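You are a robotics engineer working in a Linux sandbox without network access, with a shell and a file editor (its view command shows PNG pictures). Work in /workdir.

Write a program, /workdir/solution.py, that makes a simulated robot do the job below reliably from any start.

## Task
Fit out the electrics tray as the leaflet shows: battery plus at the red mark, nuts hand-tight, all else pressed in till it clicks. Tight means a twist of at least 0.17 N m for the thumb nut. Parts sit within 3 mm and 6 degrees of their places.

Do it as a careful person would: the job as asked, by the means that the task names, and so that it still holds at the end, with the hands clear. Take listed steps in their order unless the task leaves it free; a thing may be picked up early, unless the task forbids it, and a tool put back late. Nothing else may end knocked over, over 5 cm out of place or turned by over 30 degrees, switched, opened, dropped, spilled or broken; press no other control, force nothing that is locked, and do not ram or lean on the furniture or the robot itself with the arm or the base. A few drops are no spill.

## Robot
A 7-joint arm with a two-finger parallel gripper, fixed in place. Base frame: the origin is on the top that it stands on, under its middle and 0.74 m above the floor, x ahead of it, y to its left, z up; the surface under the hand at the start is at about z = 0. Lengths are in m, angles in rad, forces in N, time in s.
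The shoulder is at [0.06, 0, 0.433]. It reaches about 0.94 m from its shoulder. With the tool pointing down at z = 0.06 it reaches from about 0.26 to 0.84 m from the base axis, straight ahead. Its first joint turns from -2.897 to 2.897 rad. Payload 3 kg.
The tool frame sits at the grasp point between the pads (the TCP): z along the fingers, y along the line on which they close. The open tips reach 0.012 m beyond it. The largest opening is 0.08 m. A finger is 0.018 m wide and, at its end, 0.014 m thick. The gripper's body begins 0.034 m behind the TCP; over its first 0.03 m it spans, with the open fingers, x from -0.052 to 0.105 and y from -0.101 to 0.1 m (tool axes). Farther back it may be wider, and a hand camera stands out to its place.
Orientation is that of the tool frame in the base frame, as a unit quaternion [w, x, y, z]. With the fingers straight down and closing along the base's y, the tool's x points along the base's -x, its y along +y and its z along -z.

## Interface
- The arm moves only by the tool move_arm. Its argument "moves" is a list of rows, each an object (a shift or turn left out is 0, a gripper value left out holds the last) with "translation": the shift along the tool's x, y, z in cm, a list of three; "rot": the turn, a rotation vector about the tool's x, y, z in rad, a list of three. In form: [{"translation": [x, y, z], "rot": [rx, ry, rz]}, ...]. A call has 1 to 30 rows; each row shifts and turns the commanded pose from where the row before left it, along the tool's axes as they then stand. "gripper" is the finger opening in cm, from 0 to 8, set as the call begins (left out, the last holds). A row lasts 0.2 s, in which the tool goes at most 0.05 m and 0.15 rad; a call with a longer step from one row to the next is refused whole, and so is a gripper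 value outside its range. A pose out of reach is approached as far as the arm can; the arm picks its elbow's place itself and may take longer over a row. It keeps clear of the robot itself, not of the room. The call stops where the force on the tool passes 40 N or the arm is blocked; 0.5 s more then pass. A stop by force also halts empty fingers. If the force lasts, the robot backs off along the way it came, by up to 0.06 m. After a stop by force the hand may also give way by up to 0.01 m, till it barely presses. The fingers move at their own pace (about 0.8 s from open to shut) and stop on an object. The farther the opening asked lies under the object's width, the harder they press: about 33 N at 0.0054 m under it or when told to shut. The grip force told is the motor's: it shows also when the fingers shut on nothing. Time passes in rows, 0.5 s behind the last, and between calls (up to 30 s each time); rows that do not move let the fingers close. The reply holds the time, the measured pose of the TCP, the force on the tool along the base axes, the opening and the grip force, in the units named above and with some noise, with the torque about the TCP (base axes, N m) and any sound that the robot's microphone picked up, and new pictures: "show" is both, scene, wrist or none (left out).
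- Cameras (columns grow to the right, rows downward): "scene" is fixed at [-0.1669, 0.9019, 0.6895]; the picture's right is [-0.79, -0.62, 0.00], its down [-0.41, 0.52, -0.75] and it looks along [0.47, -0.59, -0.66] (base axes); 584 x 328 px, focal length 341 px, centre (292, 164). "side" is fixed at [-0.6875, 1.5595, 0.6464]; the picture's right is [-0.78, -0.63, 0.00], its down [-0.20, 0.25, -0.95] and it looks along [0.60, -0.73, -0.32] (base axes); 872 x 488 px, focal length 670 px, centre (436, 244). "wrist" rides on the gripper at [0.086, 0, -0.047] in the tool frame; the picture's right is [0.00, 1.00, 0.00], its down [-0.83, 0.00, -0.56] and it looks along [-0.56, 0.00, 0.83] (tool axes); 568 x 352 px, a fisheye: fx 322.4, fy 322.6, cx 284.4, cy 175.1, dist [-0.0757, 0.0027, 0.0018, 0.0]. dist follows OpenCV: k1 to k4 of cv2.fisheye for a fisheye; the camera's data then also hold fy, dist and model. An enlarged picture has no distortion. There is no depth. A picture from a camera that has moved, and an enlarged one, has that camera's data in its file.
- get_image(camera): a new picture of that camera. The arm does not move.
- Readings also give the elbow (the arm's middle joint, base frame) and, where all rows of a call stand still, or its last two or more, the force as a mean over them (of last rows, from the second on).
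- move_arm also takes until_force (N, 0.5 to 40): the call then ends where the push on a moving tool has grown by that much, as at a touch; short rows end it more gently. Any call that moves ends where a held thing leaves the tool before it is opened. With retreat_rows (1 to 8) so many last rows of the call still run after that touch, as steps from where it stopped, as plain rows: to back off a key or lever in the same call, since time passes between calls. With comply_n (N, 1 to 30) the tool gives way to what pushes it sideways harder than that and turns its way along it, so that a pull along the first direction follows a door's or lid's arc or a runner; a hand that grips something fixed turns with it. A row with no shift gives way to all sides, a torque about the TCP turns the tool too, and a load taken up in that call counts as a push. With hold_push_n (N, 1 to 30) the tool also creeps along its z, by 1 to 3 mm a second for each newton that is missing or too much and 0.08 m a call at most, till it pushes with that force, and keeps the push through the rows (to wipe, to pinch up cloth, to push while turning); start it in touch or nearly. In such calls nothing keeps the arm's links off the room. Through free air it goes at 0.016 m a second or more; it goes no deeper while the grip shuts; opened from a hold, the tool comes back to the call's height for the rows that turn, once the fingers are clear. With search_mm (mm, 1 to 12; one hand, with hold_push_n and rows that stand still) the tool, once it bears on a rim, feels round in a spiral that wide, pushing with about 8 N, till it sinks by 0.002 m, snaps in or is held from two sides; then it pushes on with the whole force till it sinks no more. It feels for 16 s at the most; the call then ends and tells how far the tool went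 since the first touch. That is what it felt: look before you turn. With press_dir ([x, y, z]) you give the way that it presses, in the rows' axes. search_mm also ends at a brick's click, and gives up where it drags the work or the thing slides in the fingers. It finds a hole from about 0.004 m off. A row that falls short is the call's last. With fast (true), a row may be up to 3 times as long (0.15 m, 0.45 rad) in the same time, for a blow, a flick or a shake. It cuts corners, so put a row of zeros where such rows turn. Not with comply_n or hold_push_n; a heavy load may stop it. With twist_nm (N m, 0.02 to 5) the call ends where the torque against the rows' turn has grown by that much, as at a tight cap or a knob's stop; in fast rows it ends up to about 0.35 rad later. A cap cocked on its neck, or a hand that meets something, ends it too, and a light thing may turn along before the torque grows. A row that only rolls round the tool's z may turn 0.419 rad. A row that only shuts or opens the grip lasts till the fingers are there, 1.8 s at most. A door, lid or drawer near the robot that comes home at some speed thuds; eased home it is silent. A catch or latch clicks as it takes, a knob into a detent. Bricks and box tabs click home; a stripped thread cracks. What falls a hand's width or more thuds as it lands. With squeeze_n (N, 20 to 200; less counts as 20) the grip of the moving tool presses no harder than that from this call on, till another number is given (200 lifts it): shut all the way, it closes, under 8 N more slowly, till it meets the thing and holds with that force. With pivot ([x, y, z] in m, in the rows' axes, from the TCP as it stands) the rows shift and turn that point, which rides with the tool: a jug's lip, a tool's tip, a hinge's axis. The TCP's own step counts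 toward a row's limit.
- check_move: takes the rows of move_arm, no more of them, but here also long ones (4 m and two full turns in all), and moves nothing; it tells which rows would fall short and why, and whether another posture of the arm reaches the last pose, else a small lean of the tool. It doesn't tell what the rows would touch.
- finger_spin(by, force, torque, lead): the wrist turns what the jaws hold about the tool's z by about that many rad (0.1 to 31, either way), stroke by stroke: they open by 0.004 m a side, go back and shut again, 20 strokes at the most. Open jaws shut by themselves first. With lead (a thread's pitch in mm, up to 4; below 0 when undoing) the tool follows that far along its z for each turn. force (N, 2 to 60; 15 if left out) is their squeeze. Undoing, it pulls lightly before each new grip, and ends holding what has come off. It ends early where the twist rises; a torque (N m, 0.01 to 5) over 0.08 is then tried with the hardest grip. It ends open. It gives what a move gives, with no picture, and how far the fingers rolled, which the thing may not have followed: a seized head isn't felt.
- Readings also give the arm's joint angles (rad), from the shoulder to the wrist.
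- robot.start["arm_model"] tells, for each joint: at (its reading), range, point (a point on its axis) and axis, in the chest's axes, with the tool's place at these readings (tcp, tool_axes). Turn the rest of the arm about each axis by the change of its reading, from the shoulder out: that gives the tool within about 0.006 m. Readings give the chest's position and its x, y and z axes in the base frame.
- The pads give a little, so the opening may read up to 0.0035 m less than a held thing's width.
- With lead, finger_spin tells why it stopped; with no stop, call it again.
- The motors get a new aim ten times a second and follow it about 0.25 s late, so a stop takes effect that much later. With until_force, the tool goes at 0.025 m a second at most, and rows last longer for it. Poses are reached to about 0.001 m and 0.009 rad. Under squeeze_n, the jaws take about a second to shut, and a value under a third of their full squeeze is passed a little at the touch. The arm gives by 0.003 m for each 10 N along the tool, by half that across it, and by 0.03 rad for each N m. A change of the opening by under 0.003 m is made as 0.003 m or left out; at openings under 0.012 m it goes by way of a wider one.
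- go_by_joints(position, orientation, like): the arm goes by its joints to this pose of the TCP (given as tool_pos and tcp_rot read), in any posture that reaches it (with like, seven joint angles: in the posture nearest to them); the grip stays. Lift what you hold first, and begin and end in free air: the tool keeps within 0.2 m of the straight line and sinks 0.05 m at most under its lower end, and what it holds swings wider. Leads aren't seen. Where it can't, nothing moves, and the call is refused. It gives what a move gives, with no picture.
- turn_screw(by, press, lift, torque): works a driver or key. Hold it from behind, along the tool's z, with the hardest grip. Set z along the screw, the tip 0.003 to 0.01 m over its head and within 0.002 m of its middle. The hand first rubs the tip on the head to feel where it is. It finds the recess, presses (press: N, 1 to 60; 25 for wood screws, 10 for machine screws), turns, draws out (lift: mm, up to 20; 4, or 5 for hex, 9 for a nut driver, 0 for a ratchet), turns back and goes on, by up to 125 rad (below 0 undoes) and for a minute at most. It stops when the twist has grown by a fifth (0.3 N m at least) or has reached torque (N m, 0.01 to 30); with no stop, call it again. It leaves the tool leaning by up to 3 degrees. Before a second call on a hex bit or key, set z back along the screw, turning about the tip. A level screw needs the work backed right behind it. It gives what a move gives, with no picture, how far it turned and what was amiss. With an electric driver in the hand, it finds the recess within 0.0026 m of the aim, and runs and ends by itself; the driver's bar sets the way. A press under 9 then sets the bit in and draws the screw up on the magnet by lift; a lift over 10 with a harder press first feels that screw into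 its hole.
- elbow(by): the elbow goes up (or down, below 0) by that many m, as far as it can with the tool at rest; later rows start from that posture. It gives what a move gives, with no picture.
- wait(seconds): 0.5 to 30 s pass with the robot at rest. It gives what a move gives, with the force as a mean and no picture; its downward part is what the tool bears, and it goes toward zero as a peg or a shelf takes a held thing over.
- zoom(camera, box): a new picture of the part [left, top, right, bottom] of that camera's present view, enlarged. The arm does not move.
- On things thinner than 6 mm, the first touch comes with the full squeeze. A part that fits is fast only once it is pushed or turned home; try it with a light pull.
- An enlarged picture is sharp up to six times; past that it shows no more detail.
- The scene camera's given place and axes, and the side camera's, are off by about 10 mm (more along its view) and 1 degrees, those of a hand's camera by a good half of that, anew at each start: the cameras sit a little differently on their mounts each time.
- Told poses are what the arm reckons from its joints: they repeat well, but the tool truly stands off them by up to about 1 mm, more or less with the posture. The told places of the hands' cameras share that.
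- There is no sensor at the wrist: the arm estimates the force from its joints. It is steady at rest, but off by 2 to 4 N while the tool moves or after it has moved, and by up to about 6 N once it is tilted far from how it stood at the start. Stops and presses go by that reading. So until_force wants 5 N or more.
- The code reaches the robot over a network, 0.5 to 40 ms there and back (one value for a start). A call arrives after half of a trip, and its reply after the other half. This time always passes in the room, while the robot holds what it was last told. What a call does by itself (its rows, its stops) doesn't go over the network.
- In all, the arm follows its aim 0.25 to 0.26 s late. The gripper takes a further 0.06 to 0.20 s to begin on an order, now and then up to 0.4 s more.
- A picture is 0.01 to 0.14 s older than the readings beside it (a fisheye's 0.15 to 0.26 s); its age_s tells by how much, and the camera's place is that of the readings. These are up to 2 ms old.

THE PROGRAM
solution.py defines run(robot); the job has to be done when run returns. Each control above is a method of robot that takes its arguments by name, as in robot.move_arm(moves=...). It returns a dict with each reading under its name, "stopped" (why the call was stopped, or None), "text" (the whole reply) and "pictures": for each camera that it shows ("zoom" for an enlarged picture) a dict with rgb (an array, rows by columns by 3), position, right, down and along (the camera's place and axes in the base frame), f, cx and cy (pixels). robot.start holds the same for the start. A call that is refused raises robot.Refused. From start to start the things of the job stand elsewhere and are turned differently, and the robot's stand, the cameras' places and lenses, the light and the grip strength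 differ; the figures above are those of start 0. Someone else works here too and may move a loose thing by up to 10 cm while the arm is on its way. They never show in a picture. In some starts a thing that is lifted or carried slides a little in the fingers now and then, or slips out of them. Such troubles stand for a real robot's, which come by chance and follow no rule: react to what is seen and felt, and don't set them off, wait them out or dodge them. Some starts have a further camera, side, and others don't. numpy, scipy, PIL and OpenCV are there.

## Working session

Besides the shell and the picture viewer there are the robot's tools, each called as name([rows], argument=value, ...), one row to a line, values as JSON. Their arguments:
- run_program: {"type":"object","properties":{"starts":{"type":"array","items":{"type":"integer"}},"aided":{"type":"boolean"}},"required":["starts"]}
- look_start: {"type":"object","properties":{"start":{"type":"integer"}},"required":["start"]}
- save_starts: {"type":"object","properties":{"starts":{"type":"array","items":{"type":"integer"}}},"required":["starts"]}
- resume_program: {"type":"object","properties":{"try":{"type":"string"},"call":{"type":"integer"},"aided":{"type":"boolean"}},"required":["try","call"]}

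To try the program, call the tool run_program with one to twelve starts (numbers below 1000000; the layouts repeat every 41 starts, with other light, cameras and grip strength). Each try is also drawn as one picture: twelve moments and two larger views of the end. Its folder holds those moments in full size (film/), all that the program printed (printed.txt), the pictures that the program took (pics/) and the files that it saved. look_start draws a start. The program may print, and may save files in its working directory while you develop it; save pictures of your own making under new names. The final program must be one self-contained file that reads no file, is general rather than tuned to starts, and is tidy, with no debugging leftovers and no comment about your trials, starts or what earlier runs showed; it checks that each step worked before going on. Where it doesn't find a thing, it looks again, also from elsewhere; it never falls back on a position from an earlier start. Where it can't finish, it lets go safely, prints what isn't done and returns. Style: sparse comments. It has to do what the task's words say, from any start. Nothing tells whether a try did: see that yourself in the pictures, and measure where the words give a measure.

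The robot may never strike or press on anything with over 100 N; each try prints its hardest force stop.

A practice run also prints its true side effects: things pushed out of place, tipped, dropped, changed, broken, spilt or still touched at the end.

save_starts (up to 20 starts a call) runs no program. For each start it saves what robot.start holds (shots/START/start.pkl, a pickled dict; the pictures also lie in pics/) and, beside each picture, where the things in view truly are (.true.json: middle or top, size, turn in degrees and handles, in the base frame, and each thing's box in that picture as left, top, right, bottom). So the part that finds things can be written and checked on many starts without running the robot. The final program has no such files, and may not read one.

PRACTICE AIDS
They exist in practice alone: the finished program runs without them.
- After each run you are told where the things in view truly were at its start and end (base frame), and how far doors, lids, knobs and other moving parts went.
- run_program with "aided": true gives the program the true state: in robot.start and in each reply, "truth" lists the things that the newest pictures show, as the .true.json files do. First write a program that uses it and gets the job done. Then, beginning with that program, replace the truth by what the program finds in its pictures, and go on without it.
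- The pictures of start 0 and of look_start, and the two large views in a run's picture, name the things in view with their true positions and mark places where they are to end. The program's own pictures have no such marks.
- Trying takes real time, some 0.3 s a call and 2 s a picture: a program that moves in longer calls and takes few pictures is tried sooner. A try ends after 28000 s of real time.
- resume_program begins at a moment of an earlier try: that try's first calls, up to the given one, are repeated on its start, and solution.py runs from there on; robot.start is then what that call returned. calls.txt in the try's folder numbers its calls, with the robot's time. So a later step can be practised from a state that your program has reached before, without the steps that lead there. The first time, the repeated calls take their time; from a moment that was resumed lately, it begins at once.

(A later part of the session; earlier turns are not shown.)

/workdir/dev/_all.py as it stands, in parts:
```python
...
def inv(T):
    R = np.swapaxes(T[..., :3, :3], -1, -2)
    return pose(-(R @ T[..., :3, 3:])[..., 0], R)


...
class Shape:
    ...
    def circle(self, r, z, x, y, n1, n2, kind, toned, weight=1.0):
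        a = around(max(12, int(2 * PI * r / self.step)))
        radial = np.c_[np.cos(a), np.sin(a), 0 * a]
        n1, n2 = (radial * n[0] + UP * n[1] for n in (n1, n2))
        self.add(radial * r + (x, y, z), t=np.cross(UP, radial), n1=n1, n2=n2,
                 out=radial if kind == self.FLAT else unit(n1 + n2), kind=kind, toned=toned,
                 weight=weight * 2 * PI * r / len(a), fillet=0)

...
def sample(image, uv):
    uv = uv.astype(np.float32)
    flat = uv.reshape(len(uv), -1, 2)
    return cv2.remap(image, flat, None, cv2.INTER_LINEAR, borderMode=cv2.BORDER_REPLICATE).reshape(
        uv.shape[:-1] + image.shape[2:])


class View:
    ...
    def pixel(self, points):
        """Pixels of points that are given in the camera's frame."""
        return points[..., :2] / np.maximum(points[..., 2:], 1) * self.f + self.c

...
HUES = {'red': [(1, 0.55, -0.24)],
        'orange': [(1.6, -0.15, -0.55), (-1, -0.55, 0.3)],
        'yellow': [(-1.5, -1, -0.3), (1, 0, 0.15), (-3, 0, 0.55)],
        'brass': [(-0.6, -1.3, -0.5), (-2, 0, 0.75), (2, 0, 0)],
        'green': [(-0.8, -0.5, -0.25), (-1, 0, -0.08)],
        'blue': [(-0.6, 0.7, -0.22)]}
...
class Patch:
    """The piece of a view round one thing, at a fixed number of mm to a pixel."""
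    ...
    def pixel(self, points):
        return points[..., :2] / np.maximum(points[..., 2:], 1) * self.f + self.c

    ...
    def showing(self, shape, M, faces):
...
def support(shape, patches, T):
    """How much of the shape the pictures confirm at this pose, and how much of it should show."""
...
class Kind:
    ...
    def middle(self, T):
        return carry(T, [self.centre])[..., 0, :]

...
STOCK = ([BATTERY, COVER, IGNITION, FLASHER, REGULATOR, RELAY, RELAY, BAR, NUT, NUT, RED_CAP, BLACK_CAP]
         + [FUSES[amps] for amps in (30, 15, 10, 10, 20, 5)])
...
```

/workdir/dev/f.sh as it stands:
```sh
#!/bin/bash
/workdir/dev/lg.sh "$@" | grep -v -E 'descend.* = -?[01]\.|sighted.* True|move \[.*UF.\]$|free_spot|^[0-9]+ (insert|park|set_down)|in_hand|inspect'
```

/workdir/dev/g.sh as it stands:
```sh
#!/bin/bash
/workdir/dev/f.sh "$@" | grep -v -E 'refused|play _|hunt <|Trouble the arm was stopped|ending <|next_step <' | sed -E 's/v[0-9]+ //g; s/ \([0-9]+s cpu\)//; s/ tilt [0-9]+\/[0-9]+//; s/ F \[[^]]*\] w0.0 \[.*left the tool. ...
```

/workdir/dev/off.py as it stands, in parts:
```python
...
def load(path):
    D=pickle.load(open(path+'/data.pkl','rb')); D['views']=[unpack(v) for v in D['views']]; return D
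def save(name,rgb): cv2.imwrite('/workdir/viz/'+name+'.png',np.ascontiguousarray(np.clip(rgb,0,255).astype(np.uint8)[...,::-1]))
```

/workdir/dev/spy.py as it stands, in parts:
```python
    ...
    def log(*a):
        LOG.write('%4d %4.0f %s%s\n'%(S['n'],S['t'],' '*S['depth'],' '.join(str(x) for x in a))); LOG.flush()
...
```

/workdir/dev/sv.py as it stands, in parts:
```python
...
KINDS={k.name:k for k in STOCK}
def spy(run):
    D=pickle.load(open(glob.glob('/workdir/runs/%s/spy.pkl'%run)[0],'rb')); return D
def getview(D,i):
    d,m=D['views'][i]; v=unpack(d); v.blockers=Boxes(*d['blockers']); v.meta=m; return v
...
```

```bash
cd /workdir; cat src/45_parts.py; cat src/50_station.py
```

```text
# ---------------------------------------------------------------- the parts

def fuse_shape(shape):
    shape.box(4.55, 19.05, (6.8, 18.5))
    for y in (-4.7, 4.7):
        shape.box(1, 5.3, (-0.25, 6.8), 0, y, toned=False, weight=1.5)
    return shape


def relay_shape(shape):
    shape.box(30, 24, (11, 38), fillet=0.6)
    for x, y in grid((-8, 8), (-7, 7)):
        shape.box(6.3, 0.8, (0, 11), x, y, toned=False, weight=0.7)
    return shape.strokes((-9, 0, 38), (9, 0, 38), EYE[1], UP, 8, 45)


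def flasher_shape(shape):
    shape.turned([(28.2, 11), (28.2, 40), (24.2, 42)])
    for x, y in grid((-5.3, 5.3), (-7, 7)):
        shape.box(6, 0.8, (0, 11), x, y, toned=False)
    return shape


def regulator_shape(shape):
    shape.box(22, 22, (0, 14), fillet=0.6).box(41.5, 41.5, (14, 26.6), toned=False, faces=False)
    for x in steps(20, 6.65):
        first, inner = len(shape.p), abs(x) < 19
        shape.box(2.1, 41.5, (26.6, 37.8), x, toned=False, weight=0.35 if inner else 0.8, faces=False)
        shape.kind[first:] = shape.MARK if inner else shape.CREASE
    return shape


def ignition_shape(shape):
    return shape.box(51.8, 22.2, (14, 54), fillet=1.5).box(30, 14, (0, 14), toned=False, fillet=0.6)


def battery_shape(shape):
    shape.box(113, 38, (0, 85), fillet=1.5)
    for x in (-40, 40):
        shape.ring(16, 85.5, x, -9, weight=2).turned([(8, 85.5), (8, 93)], x, -9)
    shape.face(rot(2, around(6))[:, :, 0] * 6.2 + (-40, -9, 85.5), UP, 2000, False)
    return shape


def bar_shape(shape):
    shape.box(158, 14, (0, 4)).box(48, 14, (4, 12))
    for x, (z, facing) in itertools.product((-70, 70), ((0, -1), (4, 1))):
        shape.ring(7.5, z, x, 0, facing, weight=2)
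    return shape


def nut_shape(shape):
    return shape.turned([(21, 0), (21, 3), (24.5, 3), (24.5, 15)]).ring(7, 15).ring(7, 0, facing=-1)


def cap_shape(shape):
    shape.circle(7.8, 10, 0, 0, (1, 0), (1, 0), shape.MARK, False)
    return shape.turned([(15.6, 0), (15.6, 13.7), (13.6, 15)]).ring(9, 0, facing=-1, weight=2)


def cover_shape(shape):
    return shape.box(132, 34, (0, 22.6))


def sphere_points(n):
    z, a = 1 - (2 * np.arange(n) + 1) / n, np.arange(n) * PI * (3 - np.sqrt(5))
    return rot(2, a) @ rot(1, np.arccos(z))


class Kind:
    """A sort of part. Its fold tells how many turns about its z axis look alike; 0 is round."""

    def __init__(self, name, colour, build, boxes, fold=2, sides=(0, PI / 2), accent='grey'):
        self.name, self.colour, self.accent, self.boxes, self.fold = name, colour, accent, boxes, fold
        self.corners = boxes.corners()
        self.centre = boxes.T[0, :3, 3]
        self.core = boxes.h[0]
        self.round = len(boxes.h) >= 4
        if self.round:
            self.core = self.core[[0, 0, 2]]
            rings = boxes.T[::4, 2, 3, None] + np.outer(boxes.h[::4, 2], (-1, 1))
            self.corners = np.concatenate([rot(2, around(24))[:, :, 0] * r + UP * z
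                                           for r, zs in zip(boxes.h[::4, 0], rings) for z in zs])
        self.top = self.centre[2] + self.core[2]
        self.flip = pose(2 * self.centre, rot(0, PI))
        self.radius = norm(self.corners - self.centre).max()
        self.slack = np.clip(self.radius / 8, 2, 4)
        girth = 0.8 * np.sort(boxes.h[0])[1]
        self.shape = build(Shape(np.clip(self.radius / 9, 2, 4), girth))
        self.rough = build(Shape(np.clip(self.radius / 3.2, 4, 12), girth))
        self.rests = np.array([EYE, rot(0, PI)] + [rot(0, PI / 2) @ rot(2, side) for side in sides])
        turns = around(4 * int(1.2 * self.radius / self.slack + 1))
        self.rolls = turns[:len(turns) // fold if fold else 1]
        self.resting = np.concatenate([rot(2, self.rolls if i < 2 else turns) @ R for i, R in enumerate(self.rests)])
        self.heights = -self.lowest(self.placed(self.resting, np.zeros(3)))

    def leaning(self):
        rolls = around(24)[:24 // self.fold if self.fold else 1]
        return (sphere_points(150)[:, None] @ rot(2, rolls)).reshape(-1, 3, 3)

    def placed(self, R, middle):
        return pose(middle - R @ self.centre, R)

    def middle(self, T):
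        return carry(T, [self.centre])[..., 0, :]

    def span(self, line):
        """The part's ends along a line in its frame; the bar is spanned lengthwise at its block."""
        reach = self.corners[:8 if self is BAR and abs(line[0]) > 0.9 else None] @ line
        return np.array([reach.min(), reach.max()])

    def lowest(self, T):
        return carry(T, self.corners)[..., 2].min(-1)


FUSE_BOXES = Boxes.block(5, 19, (7, 19)) + Boxes.block(1, 15, (0, 7))
FUSES = {amps: Kind('%d A fuse' % amps, colour, fuse_shape, FUSE_BOXES)
         for amps, colour in ((5, 'orange'), (10, 'red'), (15, 'blue'), (20, 'yellow'), (30, 'green'))}
BLADES = Kind('blades', 'grey', fuse_shape, Boxes.block(4.6, 14.7, (0, 7)))
RELAY = Kind('relay', 'black', relay_shape, Boxes.block(30, 24, (11, 38)) + Boxes.block(23, 1, (0, 11), 0, -7)
             + Boxes.block(23, 1, (0, 11), 0, 7))
FLASHER = Kind('flasher', 'orange', flasher_shape, Boxes.drum(28, (11, 42)) + Boxes.drum(19, (0, 11)),
               sides=around(8)[:4])
REGULATOR = Kind('regulator', 'grey', regulator_shape, Boxes.block(42, 42, (14, 38)) + Boxes.block(22, 22, (0, 14)))
IGNITION = Kind('ignition unit', 'blue', ignition_shape, Boxes.block(52, 22, (14, 54)) + Boxes.block(30, 14, (0, 14)))
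BATTERY = Kind('battery', 'grey', battery_shape, Boxes.block(113, 38, (0, 85)) + Boxes.block(8, 8, (85, 94), -40, -9)
               + Boxes.block(8, 8, (85, 94), 40, -9), 1, around(4), 'red')
BAR = Kind('bar', 'brass', bar_shape, Boxes.block(48, 14, (0, 12)) + Boxes.block(158, 14, (0, 4)), sides=[0])
NUT = Kind('thumb nut', 'brass', nut_shape, Boxes.drum(24.5, (3, 15)) + Boxes.drum(21, (0, 3)), 0, [0])
RED_CAP, BLACK_CAP = (Kind(name + ' cap', colour, cap_shape, Boxes.drum(16, (0, 15)), 0, [0])
                      for name, colour in (('red', 'red'), ('black', 'black')))
COVER = Kind('fuse cover', 'grey', cover_shape, Boxes.block(132, 34, (0, 23)), sides=[0])


# ---------------------------------------------------------------- moving about and looking

BERTH = 22.0


class Station:
    """The arm and its camera at the bench."""

    def __init__(self, robot):
        self.robot = robot
        self.arm = Arm(robot)
        self.joints = self.arm.joints
        self.lens = robot.start['pictures']['wrist']
        self.mount = inv(self.arm.told) @ View([self.lens], None, 0).mount
        self.correction = np.eye(4)
        self.gains = np.ones(3, np.float32)
        self.fixed = self.scenery = STAND
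        self.leaflet = LEAFLET_ANYWHERE
        self.loose = Boxes()
        self.load = Boxes()

    def obstacles(self):
        return self.fixed + self.loose

    def arm_clearance(self, q, obstacles=None):
        centres, radii = self.joints.balls(q)
        obstacles = self.obstacles() if obstacles is None else obstacles
        return (obstacles.distance(carry(self.arm.base, centres)).min(-1) - radii).min(-1)

    def posture(self, T, also=(), obstacles=None, margin=12):
        """The easiest clear posture at T from which the other poses can be reached, and its strain."""
        to_base = inv(self.arm.base)
        q = self.joints.postures(to_base @ T)
        strain = self.joints.strain(q)
        for _ in range(5):
            if not len(q) or strain.min() > 3:
                break
            best = strain.argmin()
            way = [q[best]]
            for other in also:
                way.append(self.joints.follow(way[-1], to_base @ other))
                if way[-1] is None or self.joints.slack(way[-1]) < 0.04:
                    break
            else:
                if self.arm_clearance(np.array(way), obstacles).min() > margin:
                    return way[-1], float(self.joints.strain(np.array(way)).max())
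            keep = abs(q - q[best]).max(1) > 0.35
            q, strain = q[keep], strain[keep]
        return None, np.inf

    def gaps(self, q):
        """The room round the hand and round the arm's links in each posture."""
        movers = fingers(self.arm.width, self.arm.width) + HAND + self.load
        T = self.arm.base @ self.joints.forward(q)
        return clearance(movers, T, self.obstacles(), BERTH).min(1), np.minimum(self.arm_clearance(q), BERTH)

    def hazard(self, a, b):
        """The cost of swinging between two postures: for passing close to things, and for carrying a load high."""
        length = abs(b - a).max()
        count = 6 + max(14 * length, norm(self.joints.forward(a) - self.joints.forward(b)).sum() / 25)
        q = a + np.linspace(0, 1, int(count))[:, None] * (b - a)
        hand, links = self.gaps(q)
        if hand.min() < min(hand[0], hand[-1], 7) - 1.5 or links.min() < min(links[0], links[-1], 14) - 3:
            return np.inf
        p = self.joints.forward(q)[:, :3, 3]
        chord = np.linspace(p[0], p[-1], 20)
        if norm(p[:, None] - chord).min(1).max() > 170 or p[:, 2].min() < chord[:, 2].min() - 40:
            return np.inf
        due = np.minimum(hand[0] + 0.15 * norm(p - p[0]), hand[-1] + 0.15 * norm(p - p[-1]))
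        height = bool(len(self.load.h)) * max(p[:, 2].mean() - 80, 0)
        return 0.5 * (np.minimum(due, BERTH) - hand - 1).clip(0).max() + length * height / 100

    def raised(self, q, height):
        T = self.arm.base @ self.joints.forward(q)
        if T[2, 3] >= height:
            return q
        outward = unit((T[:3, 3] - self.arm.base[:3, 3]) * (1, 1, 0))
        for out in (0, 50, 110, -60):
            up = self.joints.follow(q, inv(self.arm.base) @ shifted(T, UP * (height - T[2, 3]) + outward * out))
            if up is not None and self.joints.slack(up) > 0.02:
                return up
        return q

    def aside(self, q):
        """The nearest posture level with q from which the hand can rise."""
        for far, heading in [(0, 0), *grid((30, 60, 100, 150), around(8))]:
            side = self.joints.follow(q, shifted(self.joints.forward(q), far * rot(2, heading)[:, 0]))
            if side is not None and self.joints.slack(side) > 0.02:
                if self.hazard(q, side) + self.hazard(side, self.raised(side, 150)) < np.inf:
                    return side
        return q

    def stopovers(self, ends):
        ends = [*map(self.aside, ends), ends.mean(0)]
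        stops = [self.raised(end, height) for end in ends for height in (0, 115, 150, 200, 280, 380)]
        for end, (shoulder, elbow) in itertools.product(ends, ((0, 2.1), (-0.45, 2.4))):
            stops += [np.r_[end[0], shoulder, 0, elbow, end[4:]], np.r_[end[0], shoulder, 0, elbow, 0, 1.1, end[6]]]
        stops = np.unique(stops, axis=0)
        return stops[np.minimum(*self.gaps(stops)) > 5]

    def above(self, q):
        """The posture straight over q, as little higher as gives the hand room to swing, and how much higher it is."""
        ways, lifts = [q], (0, 10, 22, 36, 52, 70)
        for lift in lifts[1:]:
            up = self.joints.follow(ways[-1], shifted(self.joints.forward(q), UP * lift))
            if up is None or self.joints.slack(up) < 0.04:
                break
            ways.append(up)
        room = np.minimum(*self.gaps(np.array(ways)))
        best = np.where(np.cumprod(room > min(room[0], 4) - 0.5), np.minimum(room, 10), -np.inf).argmax()
        return ways[best], lifts[best]

    def route(self, q, barred):
        """The postures on the way to q, which is as low as is safe and has none of the barred legs."""
        stops = np.array([self.arm.q, q])
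        if barred or self.hazard(*stops) > 0.8:
            stops = np.r_[stops, self.stopovers(stops)]
        costs = abs(stops[:, None] - stops).max(-1) + 0.5
        for leg in barred:
            costs[np.ix_(*[abs(stops - end).max(1) < 0.2 for end in leg])] = np.inf
        known = set()
        while True:
            before = dijkstra(np.where(costs < np.inf, costs, 0), indices=0, return_predecessors=True)[1]
            if before[1] < 0:
                raise Trouble('there is no clear way to a place')
            way = [1]
            while way[0] != 0:
                way.insert(0, before[way[0]])
            legs = [leg for leg in zip(way, way[1:]) if leg not in known]
            if not legs:
                return stops[way[1:]]
            for i, j in legs:
                costs[i, j] += self.hazard(stops[i], stops[j])
                known.add((i, j))

    def travel(self, T, q):
        """Goes through free air to T, which the posture q reaches."""
        rise, (q, lift), barred = self.above(self.arm.q)[1], self.above(q), []
        if rise:
            self.arm.nudge(UP * rise, 15)
        while len(barred) < 25:
            way = self.route(q, barred)
            for left, stop in zip(range(len(way))[::-1], way):
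                if not self.arm.swing(stop, None if left else shifted(T, UP * lift)):
                    barred.append((self.arm.q, stop))
                    break
            else:
                if not lift or self.arm.line(T, 12):
                    return
                break
        raise Trouble('the arm found no way to a place')

    def camera(self, T):
        return T @ self.mount @ self.correction

    def zoom(self, boxes):
        self.arm.rest()
        pictures = [self.robot.zoom(camera='wrist', box=box)['pictures']['zoom'] for box in boxes]
        return self.register(View(pictures, self.arm.told, self.arm.width))

    def register(self, view):
        view.T = self.arm.base @ view.mount @ self.correction
        view.gains = self.gains
        view.blockers = fingers(view.opening, view.opening).at(self.arm.base @ view.told)
        return view

    def shoot(self, points, grain=0.5):
        """A view that takes in the points, with pixels of at most about grain mm."""
        p = carry(inv(self.camera(self.arm.T)), points)
        xy = np.clip(p[:, :2] / np.maximum(p[:, 2:], 10), (-0.7, -0.58), (0.7, 0.5))
        lo, extent = xy.min(0), np.maximum(np.ptp(xy, axis=0), 0.05)
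        counts = np.ceil(extent / (540 * grain / max(p[:, 2].mean(), 40)))
        half = max(0.525 * (extent / counts).max(), 0.14)
        boxes = []
        for tile in grid(*map(range, counts.astype(int))):
            corners = lo + extent * (tile + 0.5) / counts + half * grid((-1, 1), (-1, 1))
            theta = np.arctan(norm(corners))
            radius = theta * (1 + self.lens['dist'][0] * theta ** 2) * self.lens['f']
            uv = unit(corners) * radius[:, None] + (self.lens['cx'], self.lens['cy'])
            u, v = np.clip(uv, 0, self.lens['rgb'].shape[1::-1]).round().T
            boxes.append([int(u[:2].max()), int(v[::2].max()), int(u[2:].min()), int(v[1::2].min())])
        view = self.zoom(boxes)
        view.middle = np.mean(points, 0)
        return view

    def relate(self, view, blockers=Boxes()):
        """Sets the view right by the bench's edges in it; returns the correction."""
        patch = Patch(view, view.middle, 600, 'bright', blockers=blockers)
        near, far = (fit(BENCH, [patch], np.eye(4), [spread, spread, 0.8] + [0.002] * 3, reaches, view.middle)
                     for spread, reaches in ((0.8, (2, 1.5, 1, 0.7)), (3, (5, 3.5, 2, 1.2, 0.7))))
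        drift = inv(far if support(BENCH, [patch], far)[0] > 1.2 * support(BENCH, [patch], near)[0] + 25 else near)
        view.T, view.blockers = drift @ view.T, view.blockers.at(drift)
        return drift

    def viewpoint(self, target, distance, bearing, slant=0.55, freedom=0.8):
        """A clear pose from which the camera sees the target from about this bearing and slant."""
        turn, lower, above, far = grid(steps(freedom, 0.2), (0, -0.15, 0.2), (0.15, 0, 0.3), (1, 1.25, 1.55, 2)).T
        R = tool(bearing + turn + PI, 0.6 - slant - lower - above)
        sight = (rot(2, bearing + turn) @ rot(1, slant + lower))[:, :, 2]
        eyes = target + sight * (distance * far)[:, None]
        T = pose(eyes - R @ self.mount[:3, 3], R)
        cost = abs(turn) + 1.5 * abs(lower) + 2 * abs(above - 0.15) + 1.5 * (far - 1)
        obstacles = self.obstacles()
        movers = fingers(self.arm.width, self.arm.width) + HAND + self.load
        cost += 9 * (clearance(movers, T, obstacles, 25).min(1) < 25)
        cost += 2 * obstacles.hide(target + sight * 22, eyes)
        best = (8, None, None)
        for i in np.argsort(cost):
            if cost[i] >= best[0]:
                break
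            q, strain = self.posture(T[i], margin=25)
            best = min(best, (cost[i] + strain, T[i], q), key=lambda item: item[0])
        if best[1] is None:
            raise Trouble('no place to look from')
        return best[1:]

    def find_tray(self):
        def overlook(azimuth):
            T = pose(rot(2, azimuth) @ (390, 0, 400), tool(azimuth, 0.45))
            self.travel(T, self.posture(T)[0])

        if self.arm.T[2, 3] < 330:
            self.arm.nudge(UP * (330 - self.arm.T[2, 3]))
        for azimuth in (0.2, 0.9, -0.6, -1.4, 1.6):
            overlook(azimuth)
            for T in tray_candidates(self.zoom([[0, 0, *self.lens['rgb'].shape[1::-1]]])):
                if 250 < norm(T[:2, 3]) < 700 and T[0, 3] > 0:
                    overlook(np.arctan2(T[1, 3], T[0, 3]))
                    T, share = tray_in(self.shoot(carry(T, TRAY_CORNERS), 1), T)
                    if share > 0.4:
                        return self.set_board(T)
        raise Trouble('the tray was not found')

    def set_board(self, T):
        """T is the board's pose in the robot's frame."""
        middle = carry(T, [TRAY_MIDDLE])[0]
        R = rot(2, np.arctan2(T[1, 0], T[0, 0]))
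        self.arm.base = inv(pose((middle - R @ TRAY_MIDDLE) * (1, 1, 0), R))
        self.nominal = self.arm.base
        self.furnish(self.leaflet)

    def furnish(self, leaflet):
        self.leaflet, stand = leaflet, STAND.at(self.nominal)
        self.scenery = stand if leaflet is LEAFLET_ANYWHERE else stand + leaflet
        self.furniture = FITTINGS + ROOM + leaflet + stand
        self.fixed = GROUND + self.furniture

    def survey(self, turn=0.0):
        """Views of the whole bench, from both sides."""
        views = []
        for x, bearing in ((-330, 0), (-330, PI), (0, PI), (0, 0), (330, PI), (330, 0)):
            try:
                self.travel(*self.viewpoint(np.array([x, 20.0, 10]), 400, bearing + turn, 0.45))
            except Trouble:
                continue
            views.append(self.shoot(grid((x - 200, x + 200), (-230, 245), [10]), 0.55))
        return views

    def calibrate(self):
        """Finds the camera's true place on the hand and the board's on the table; returns a survey."""
        views, trays = [], []
        for bearing in (-PI / 2, PI, PI / 2, 0, 2.4, -0.8, 0.8, -2.4):
            aside = rot(2, bearing)[:, 1] * 70 * (-1) ** len(views)
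            try:
                self.travel(*self.viewpoint(TRAY_MIDDLE + aside, 280, bearing, 0.45, 0.4))
            except Trouble:
                continue
            view = self.shoot(TRAY_CORNERS)
            T, share = tray_in(view, np.eye(4))
            if share > 0.4:
                views.append(view)
                trays.append(inv(view.T) @ T)
            if len(views) == 4:
                break
        if len(views) < 3:
            raise Trouble('the tray could not be measured')

        def board(x):
            return pose((x[6], x[7], 0), rot(2, x[8]))

        def place(x):
            return inv(self.arm.base @ np.array([view.mount for view in views]) @ moved(np.eye(4), x)) @ board(x)

        def adopt(x):
            self.correction = moved(np.eye(4), x)
            self.set_board(inv(self.arm.base) @ board(x))
            for view in views:
                self.register(view)
            x[6:] = 0

        spread = np.array([6, 6, 12, 0.015, 0.015, 0.015, 30, 30, 0.1])
        probes = TRAY_MIDDLE + grid((-90, 90), (-50, 50), [0])
        x = np.zeros(9)
        for _ in range(3):
            miss = [carry(place(x + d), probes).ravel() for d in np.r_[[0 * x], np.diag(spread * 1e-3)]]
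            J, r = np.transpose(miss[1:] - miss[0]) * 1e3, miss[0] - carry(np.array(trays), probes).ravel()
            x += np.linalg.solve(J.T @ J + np.eye(9), -J.T @ r - x / spread) * spread
        adopt(x)
        self.gains = white_balance(views)
        survey = self.survey()
        views += survey
        patches = [Patch(view, view.middle, 600, 'bright') for view in views]
        adopt(align(BENCH, patches, place, spread, (5, 4, 3, 2, 1.5, 1, 0.7), x))
        self.furnish(leaflet_in(survey))
        return survey
```

View /workdir/viz/a.png

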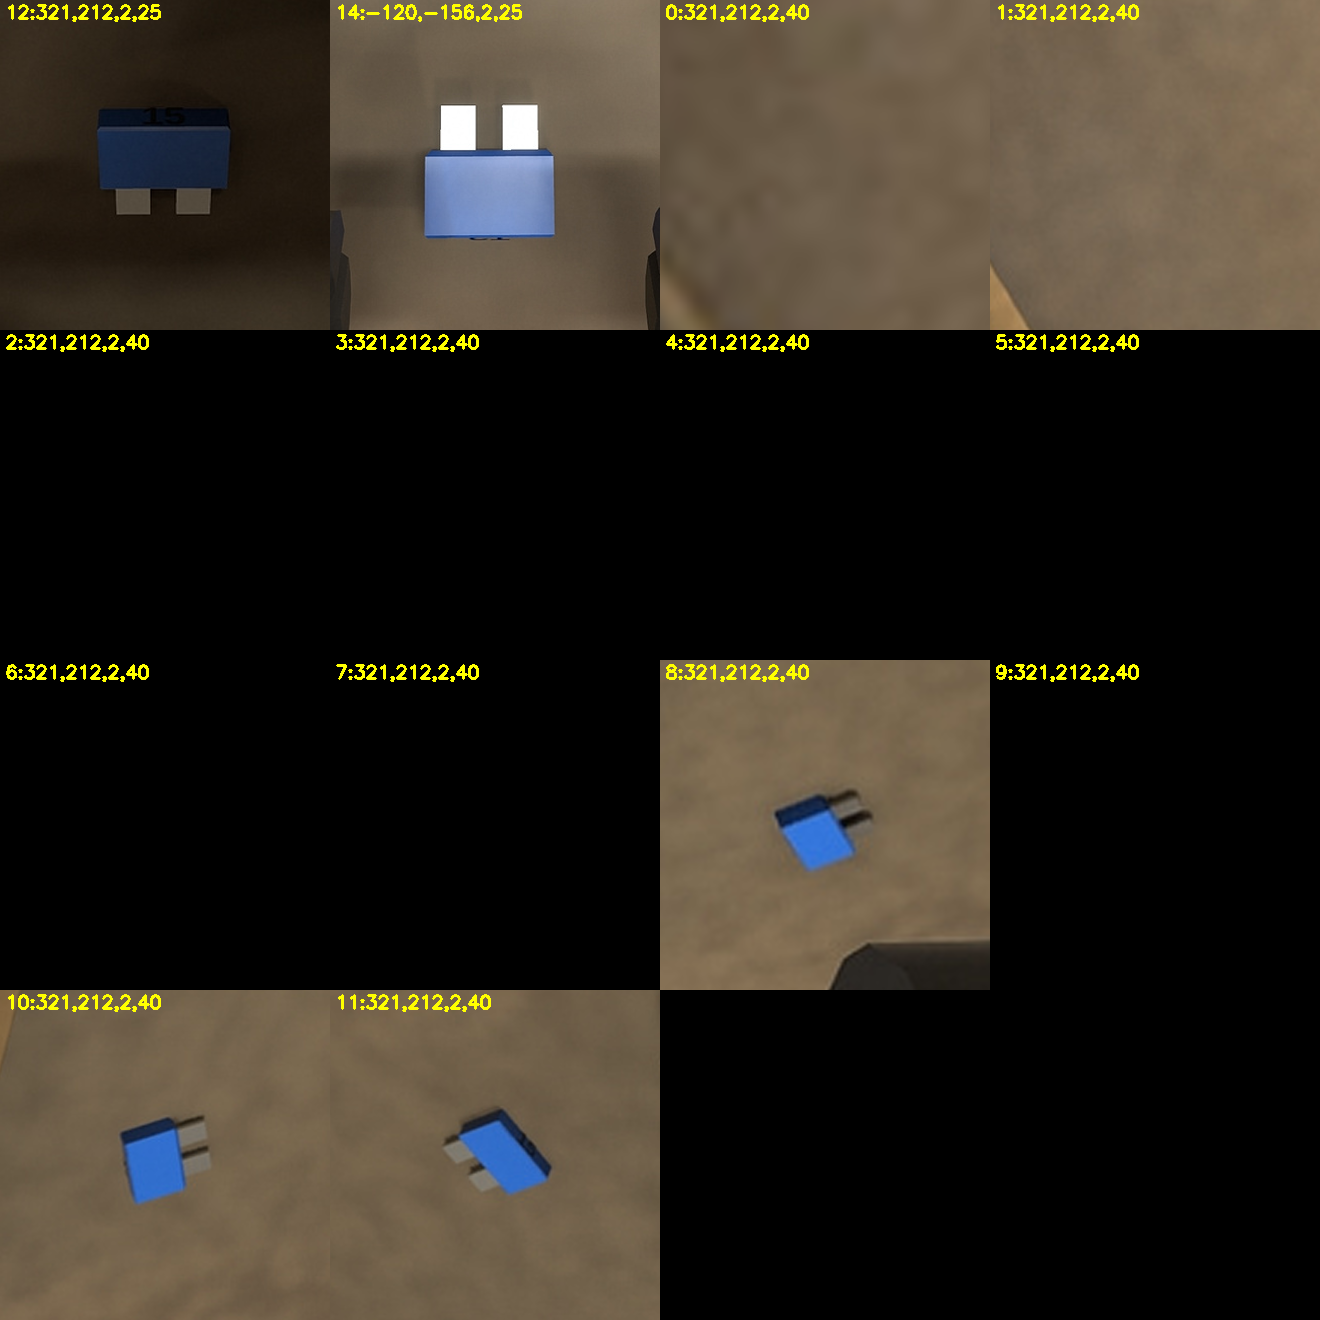

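```bash
cd /workdir/dev; export OMP_NUM_THREADS=1 OPENBLAS_NUM_THREADS=1; cat > hues.py <<'E'
from sv import *
out=[]
runs=sorted(glob.glob('/workdir/runs/0[34]*/spy.pkl'))
for p in runs:
    run=p.split('/')[-2]
    if run=='046_start108': continue
    try: D=spy(run)
    except Exception as e: continue
    seen={}
    for i,(d,m) in enumerate(D['views']):
        if not m or not m.get('find') or ' A fuse' not in m['find'][0] and m['find'][0] not in('flasher','ignition unit','red cap','bar','thumb nut'): continue
        k=KINDS[m['find'][0]]
        if seen.get(k.name,0)>=4: continue
        seen[k.name]=seen.get(k.name,0)+1
        try: v=getview(D,i)
        except Exception: continue
        T=m['find'][1]
        pa=Patch(v,k.middle(T),k.radius+8,k.colour)
        if support(k.shape,[pa],T)[0]<0.55*support(k.shape,[pa],T)[1]: continue
        idx,pp,_,w,_=pa.showing(k.shape,inv(v.T)@T,True)
        keep=k.shape.toned[idx]>0
        if keep.sum()<4: continue
        rgb=sample(v.rgb,v.pixel(pp[keep])[:,None])[:,0]*v.gains
        l=np.log(rgb+16); o=np.argsort(-w[keep])[:max(4,keep.sum()//2)]
        out.append((run,k.name,np.median((l[:,0]-l[:,1])[o]),np.median((l[:,2]-l[:,1])[o]),np.median(rgb.max(1)[o])))
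pickle.dump(out,open('/tmp/hues.pkl','wb')); print(len(out),len({o[0] for o in out}))
E
time python3 hues.py; cat > e.py <<'E'
import pickle,numpy as np,cv2
from dims import *
out=pickle.load(open('/tmp/hues.pkl','rb'))
S=300;N=1100
u,v=np.meshgrid((np.arange(N)-N/2)/S+0.2,(N/2-np.arange(N))/S-0.3)
img=np.full((N,N,3),255,np.uint8)
cols={'red':(255,0,0),'orange':(255,140,0),'yellow':(200,200,0),'green':(0,160,0),'blue':(0,0,255),'brass':(120,90,40)}
for c,h in HUES.items():
    m=(np.min([a*u+b*v+cc for a,b,cc in h],0)>0).astype(np.uint8)
    cv2.drawContours(img,cv2.findContours(m,0,1)[0],-1,cols[c],1)
K={k.name:k for k in STOCK}
for r,n,a,b,l in out:
    p=(int((a-0.2)*S+N/2),int(N/2-(b+0.3)*S))
    if 'fuse' in n: cv2.circle(img,p,3,cols[K[n].colour],-1)
    else: cv2.drawMarker(img,p,cols[K[n].colour],0,7)
cv2.drawMarker(img,(int(N/2-0.2*S),int(N/2-0.3*S)),(0,0,0),0,20)
save('a',img)
E
python3 e.py
```

```text
956 52
real	0m10.378s
user	0m9.421s
sys	0m0.459s
```

View /workdir/viz/a.png

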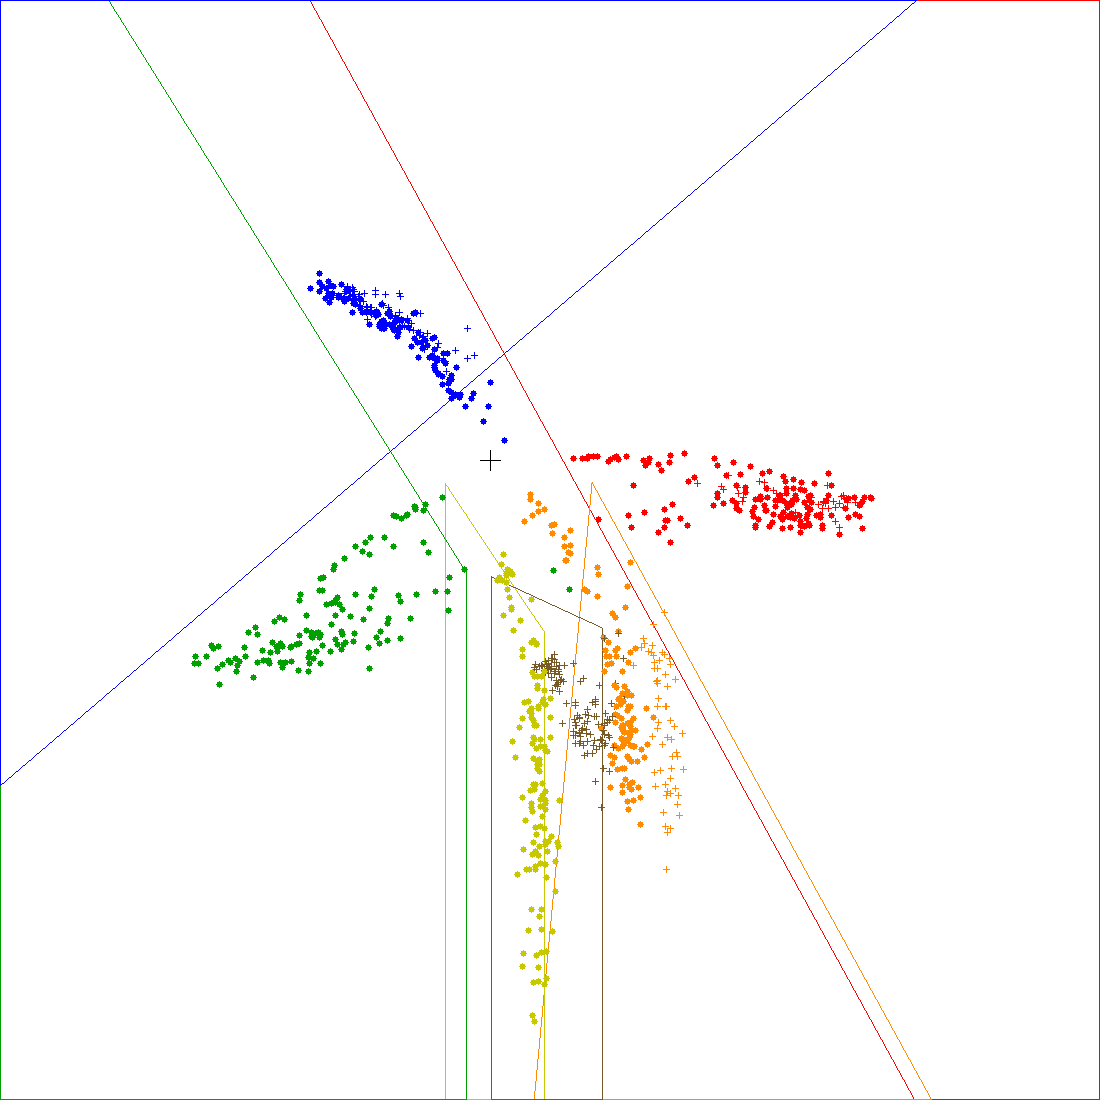

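```bash
cd /workdir/dev; python3 - <<'E'
import pickle,numpy as np
out=pickle.load(open('/tmp/hues.pkl','rb'))
for n in ['5 A fuse','10 A fuse','15 A fuse','20 A fuse','30 A fuse']:
    a=np.array([(np.arctan2(o[3],o[2]),np.hypot(o[2],o[3])) for o in out if o[1]==n]); a=a[a[:,1]>0.3]
    print(n,len(a),np.percentile(a[:,0],[0,2,10,50,90,98,100]).round(2))
E
cd ..; cat runs/046_start121/printed.txt | cut -c1-200; n=$(grep '###### \[fuse cover' runs/046_start121/log.txt | head -1 | awk '{print $1}'); head -20 runs/046_start121/log.txt | cut -c1-120; dev/g.sh 046_start121 $n | head -100
```

```text
5 A fuse 114 [-1.22 -1.19 -1.17 -1.08 -0.87 -0.76 -0.63]
10 A fuse 147 [-0.5  -0.41 -0.24 -0.14 -0.01  0.03  0.04]
15 A fuse 100 [1.92 1.98 2.04 2.19 2.32 2.36 2.38]
20 A fuse 139 [-1.51 -1.5  -1.48 -1.42 -1.36 -1.32 -1.28]
30 A fuse 133 [-2.62 -2.57 -2.54 -2.39 -2.13 -1.83 -1.02]
SEGMENT 3
Setback: the fingers missed the 20 A fuse
Setback: the fingers missed the fuse cover
Setback: the fuse cover slipped from the fingers
Setback: the arm found no way to a place
Stopped: a step could not be finished
Not done: fuse cover, relay, relay, flasher, regulator, ignition unit, battery, bar, thumb nut, thumb nut, red cap, black cap, the nuts are not tight
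robot 2020 s, real 2232 s, cpu 229 s, calls 1350
   0    0 SEGMENT 3
  57   60 seek battery Find([-265.2  109.9   56. ] z[0.0, -0.0, 1.0] 0.82 R)  8s
  57   60 seek fuse cover Find([255.  -72.2  19.9] z[-0.0, 0.0, 1.0] 0.82 R)  1s
  57   60 seek ignition unit Find([182.4 136.6  35.8] z[-0.0, -0.0, 1.0] 0.78 R)  1s
  57   60 seek flasher Find([362.5  86.1  22.7] z[-0.9, -0.43, -0.0] 0.81 R)  1s
  57   60 seek regulator Find([300.2 114.8  27.8] z[-0.0, -0.0, 1.0] 0.81 R)  8s
  57   60 seek relay Find([254.9  49.9  27.5] z[0.0, 0.0, 1.0] 0.69 R)  5s
  57   60 seek relay Find([189.1  49.4  27.5] z[0.05, 0.03, 1.0] 0.73 free)  4s
  57   60 seek bar Find([-264.9   40.    21.7] z[0.0, -0.0, 1.0] 0.91 R)  1s
  57   60 seek thumb nut Find([-236.7  -31.9   15.7] z[-0.0, -0.0, 1.0] 0.79 R)  2s
  57   60 seek thumb nut Find([-298.2  -17.9   17. ] z[0.0, -0.0, 1.0] 0.88 R)  1s
  57   60 seek red cap Find([-324.2 -103.8   17.5] z[0.0, 0.0, 1.0] 0.88 R)  0s
  57   60 seek black cap Find([-228.7  178.8    7.6] z[0.0, -0.0, 1.0] 0.79 R)  1s
  57   60 seek 30 A fuse Find([304.1 -10.   18.4] z[-0.0, -0.0, 1.0] 0.73 R)  1s
  57   60 seek 15 A fuse Find([321.5  52.5  11.8] z[0.09, -1.0, 0.0] 0.87 R)  1s
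  57   60 seek 10 A fuse Find([168.2 -70.9  11.4] z[-0.88, 0.47, -0.0] 0.93 R)  1s
  57   60 seek 10 A fuse Find([259.6  11.3  11.6] z[0.73, 0.69, -0.0] 0.89 R)  1s
  57   60 seek 20 A fuse Find([237.2  95.2  11.8] z[0.96, 0.27, 0.0] 0.83 R)  1s
  57   60 seek 5 A fuse Find([361.7  17.8  11.6] z[-1.0, 0.0, -0.0] 0.90 R)  1s
  57   60 ###### [15 A fuse -68]
714 ###### [fuse cover -58]
714 next (14.3 fuse cover P=[253.7 -77.1 45.5]/y-105,t-17 drag->[344.7 -62.1 45.5]/y-105,t-17 w0 )
727 locate ([255 -72.1 20] 0.80 R)
727 next (14.1 fuse cover P=[253.7 -77 45.6]/y-105,t-17 drag->[344.7 -62 45.6]/y-105,t-17 w0 )
727 slide (14.1 fuse cover P=[253.7 -77 45.6]/y-105,t-17 drag->[344.7 -62 45.6]/y-105,t-17 w0 )
748 locate ([315.1 -60.9 20.3] 0.87 R)
748 next (12.1 fuse cover P=[315.1 -60.9 43.8]/y-105,t0 drag->[354.1 -56.9 43.8]/y-105,t0 w0 )
748 slide (12.1 fuse cover P=[315.1 -60.9 43.8]/y-105,t0 drag->[354.1 -56.9 43.8]/y-105,t0 w0 )
767 locate ([350.5 -57.2 20.4] 0.89 R)
767 next (8.2 fuse cover P=[420.6 -42.2 26.6]/y-168,t6 Seat-58^0 w62 SKEW)
779 !pick Trouble the fingers missed the fuse cover
789 locate ([344.2 -57.2 20.4] 0.89 R)
789 next (9.7 fuse cover P=[415.6 -50.3 27.1]/y5,t40 floor w60 SKEW)
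807 !drive Trouble the fuse cover slipped from the fingers
807 !insert Trouble the fuse cover slipped from the fingers
818 seek fuse cover ([10.9 -94.7 36.5] 0.54 R) 6s
830 locate ([42.9 -171.7 17] z0.86,0.51,-0.0 0.54 R)
832 locate ([42.9 -171.7 17] z0.86,0.51,-0.0 0.54 R)
835 locate ([42.9 -171.7 17] z0.86,0.51,-0.0 0.54 R)
835 next (10.1 fuse cover P=[28 -146.6 27.7]/y-239,t37 floor w23 )
837 !pick Trouble the arm found no way to a place
837 next (10.4 fuse cover P=[20.5 -134 32.7]/y-239,t22 floor w23 )
838 move [-79.4 213.2 460.8] F [-0.4 2.5 1.1] w35.3 ['heard: thud']
842 sighted fuse cover False ([44.5 -174.1 17] z-0.87,-0.49,0.0 0.07 R) moved 3.4
842 = False
852 locate ([123.8 -254.8 11.5] 0.00 R)
862 seek fuse cover ([178.9 -253.7 22.8] z0.17,0.23,0.96 0.03 free) 4s
901 seek fuse cover ([57.2 183.2 11.4] 0.83 R) 1s
901 next (24.8 fuse cover P=[58.7 177.4 34.9]/y-255,t0 drag->[39.7 175.4 34.9]/y-255,t0 w0 )
901 slide (24.8 fuse cover P=[58.7 177.4 34.9]/y-255,t0 drag->[39.7 175.4 34.9]/y-255,t0 w0 )
919 locate ([39.4 184.2 11.5] 0.87 R)
919 next (24.2 fuse cover P=[39.4 184.2 35]/y-255,t0 drag->[37.4 180.2 35]/y-255,t0 w0 )
919 slide (24.2 fuse cover P=[39.4 184.2 35]/y-255,t0 drag->[37.4 180.2 35]/y-255,t0 w0 )
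929 descend 4 3 = -3.56
939 locate ([38.9 181.6 11.2] 0.86 R)
939 next (24.9 fuse cover P=[43.6 184.7 36.8]/y-120,t17 drag->[24.6 182.7 36.8]/y-120,t17 w0 )
939 slide (24.9 fuse cover P=[43.6 184.7 36.8]/y-120,t17 drag->[24.6 182.7 36.8]/y-120,t17 w0 )
948 descend 4 3 = -2.88
959 locate ([20.7 181.1 11.2] 0.86 R)
959 next (24.3 fuse cover P=[20.7 181.1 34.7]/y75,t0 drag->[5.7 179.1 34.7]/y75,t0 w0 )
959 slide (24.3 fuse cover P=[20.7 181.1 34.7]/y75,t0 drag->[5.7 179.1 34.7]/y75,t0 w0 )
969 descend 4 3 = -3.25
980 locate ([14.6 180.9 11.2] 0.85 R)
980 next (24.7 fuse cover P=[10.9 185.1 36.8]/y-75,t17 drag->[-4.1 183.1 36.8]/y-75,t17 w0 )
980 slide (24.7 fuse cover P=[10.9 185.1 36.8]/y-75,t17 drag->[-4.1 183.1 36.8]/y-75,t17 w0 )
990 descend 4 3 = -2.74
1000 locate ([0.2 180.6 11.3] 0.81 R)
1000 next (24.3 fuse cover P=[0.2 180.6 34.8]/y75,t0 drag->[-14.8 178.6 34.8]/y75,t0 w0 )
1000 slide (24.3 fuse cover P=[0.2 180.6 34.8]/y75,t0 drag->[-14.8 178.6 34.8]/y75,t0 w0 )
1009 descend 4 3 = -2.64
1020 locate ([-5.9 179.5 11] 0.86 R)
1020 next (25.3 fuse cover P=[-7.2 184.4 36.7]/y-75,t17 drag->[-74.2 190.4 36.7]/y-75,t17 w0 )
1020 slide (25.3 fuse cover P=[-7.2 184.4 36.7]/y-75,t17 drag->[-74.2 190.4 36.7]/y-75,t17 w0 )
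1029 descend 4 3 = -2.95
1039 locate ([-70 178 11.5] 0.85 R)
1039 next (24.8 fuse cover P=[-70 178 35]/y90,t0 drag->[-122 187 35]/y90,t0 w0 )
1039 slide (24.8 fuse cover P=[-70 178 35]/y90,t0 drag->[-122 187 35]/y90,t0 w0 )
1045 descend 4 3 = -3.35
1056 locate ([-113.4 186.8 11.4] 0.89 R)
1056 next (12.3 battery P=[-265.2 109.9 82]/y-180,t0 floor w38 )
1080 next (10.5 fuse cover P=[-183.5 171.5 25]/y-167,t20 floor w60 SKEW)
1093 !pick Trouble the fingers missed the fuse cover
1103 locate ([-111.2 181.3 11.5] 0.85 R)
1103 next (10.7 fuse cover P=[-180.4 162.5 25.2]/y15,t-20 floor w60 SKEW)
1113 !pick Trouble the fingers missed the fuse cover
1123 locate ([-108.4 178 11.9] 0.79 R)
1123 next (11.2 fuse cover P=[-178.7 163.5 26.1]/y-168,t40 floor w60 SKEW)
1134 !pick Trouble the fingers missed the fuse cover
1143 locate ([-97.5 178.8 11.4] 0.82 R)
1143 next (11.6 fuse cover P=[-167.8 164.9 23]/y-167,t40 floor w62 SKEW)
1152 move [-168.8 158.8 23.2] F [-0.1 0.9 -2.7] w17.0 ['r1: the force on the tool passed its limit at 40 N (the readings are from 
1156 !pick Trouble the fingers missed the fuse cover
1166 locate ([-88.3 183 11.6] 0.85 R)
1166 next (13.2 fuse cover P=[-3.3 183.1 18.1]/y-269,t0 push[-66.5 -0.1 0] )
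1166 push (13.2 fuse cover P=[-3.3 183.1 18.1]/y-269,t0 push[-66.5 -0.1 0] )
1184 locate ([-148.5 183.2 11.1] 0.88 R)
1184 next (7.0 fuse cover P=[-218.8 169.2 22.4]/y-168,t0 Seat-58^0 w60 SKEW)
1195 !pick Trouble the fingers missed the fuse cover
1204 locate ([-145.1 181.7 11.2] 0.87 R)
1204 next (7.2 fuse cover P=[-215.2 166.7 22.4]/y12,t0 Seat-58^0 w60 SKEW)
1217 !pick Trouble the fingers missed the fuse cover
1226 locate ([-139.8 179.7 11.6] 0.86 R)
1226 next (7.4 fuse cover P=[-209.6 163.3 22.8]/y-166,t0 Seat-58^0 w60 SKEW)
1239 !pick Trouble the fingers missed the fuse cover
1248 locate ([-137.5 179.2 11.2] 0.87 R)
1248 next (8.7 fuse cover P=[-207.2 162.7 22.5]/y13,t0 Seat-58^0 w60 SKEW)
1261 !pick Trouble the fingers missed the fuse cover
1270 locate ([-132.2 178 11.1] 0.83 R)
1270 next (8.5 fuse cover P=[-202.4 163.1 22.3]/y-167,t0 Seat-58^0 w60 SKEW)
1283 !pick Trouble the fingers missed the fuse cover
1292 locate ([-128.4 177.2 11.2] 0.84 R)
1292 next (11.0 fuse cover P=[-198.6 162.7 25.4]/y-168,t40 floor w60 SKEW)
1303 !pick Trouble the fingers missed the fuse cover
1312 locate ([-116.6 179.8 11.5] 0.83 R)
1312 next (12.2 fuse cover P=[-187.2 167.3 22.5]/y11,t-20 floor w62 SKEW)
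1325 !pick Trouble the fingers missed the fuse cover
1335 locate ([-114.8 177.3 11.6] 0.83 R)
1335 next (11.7 fuse cover P=[-185.2 163.9 20.1]/y-168,t20 floor w62 SKEW)
1348 !pick Trouble the fingers missed the fuse cover
```

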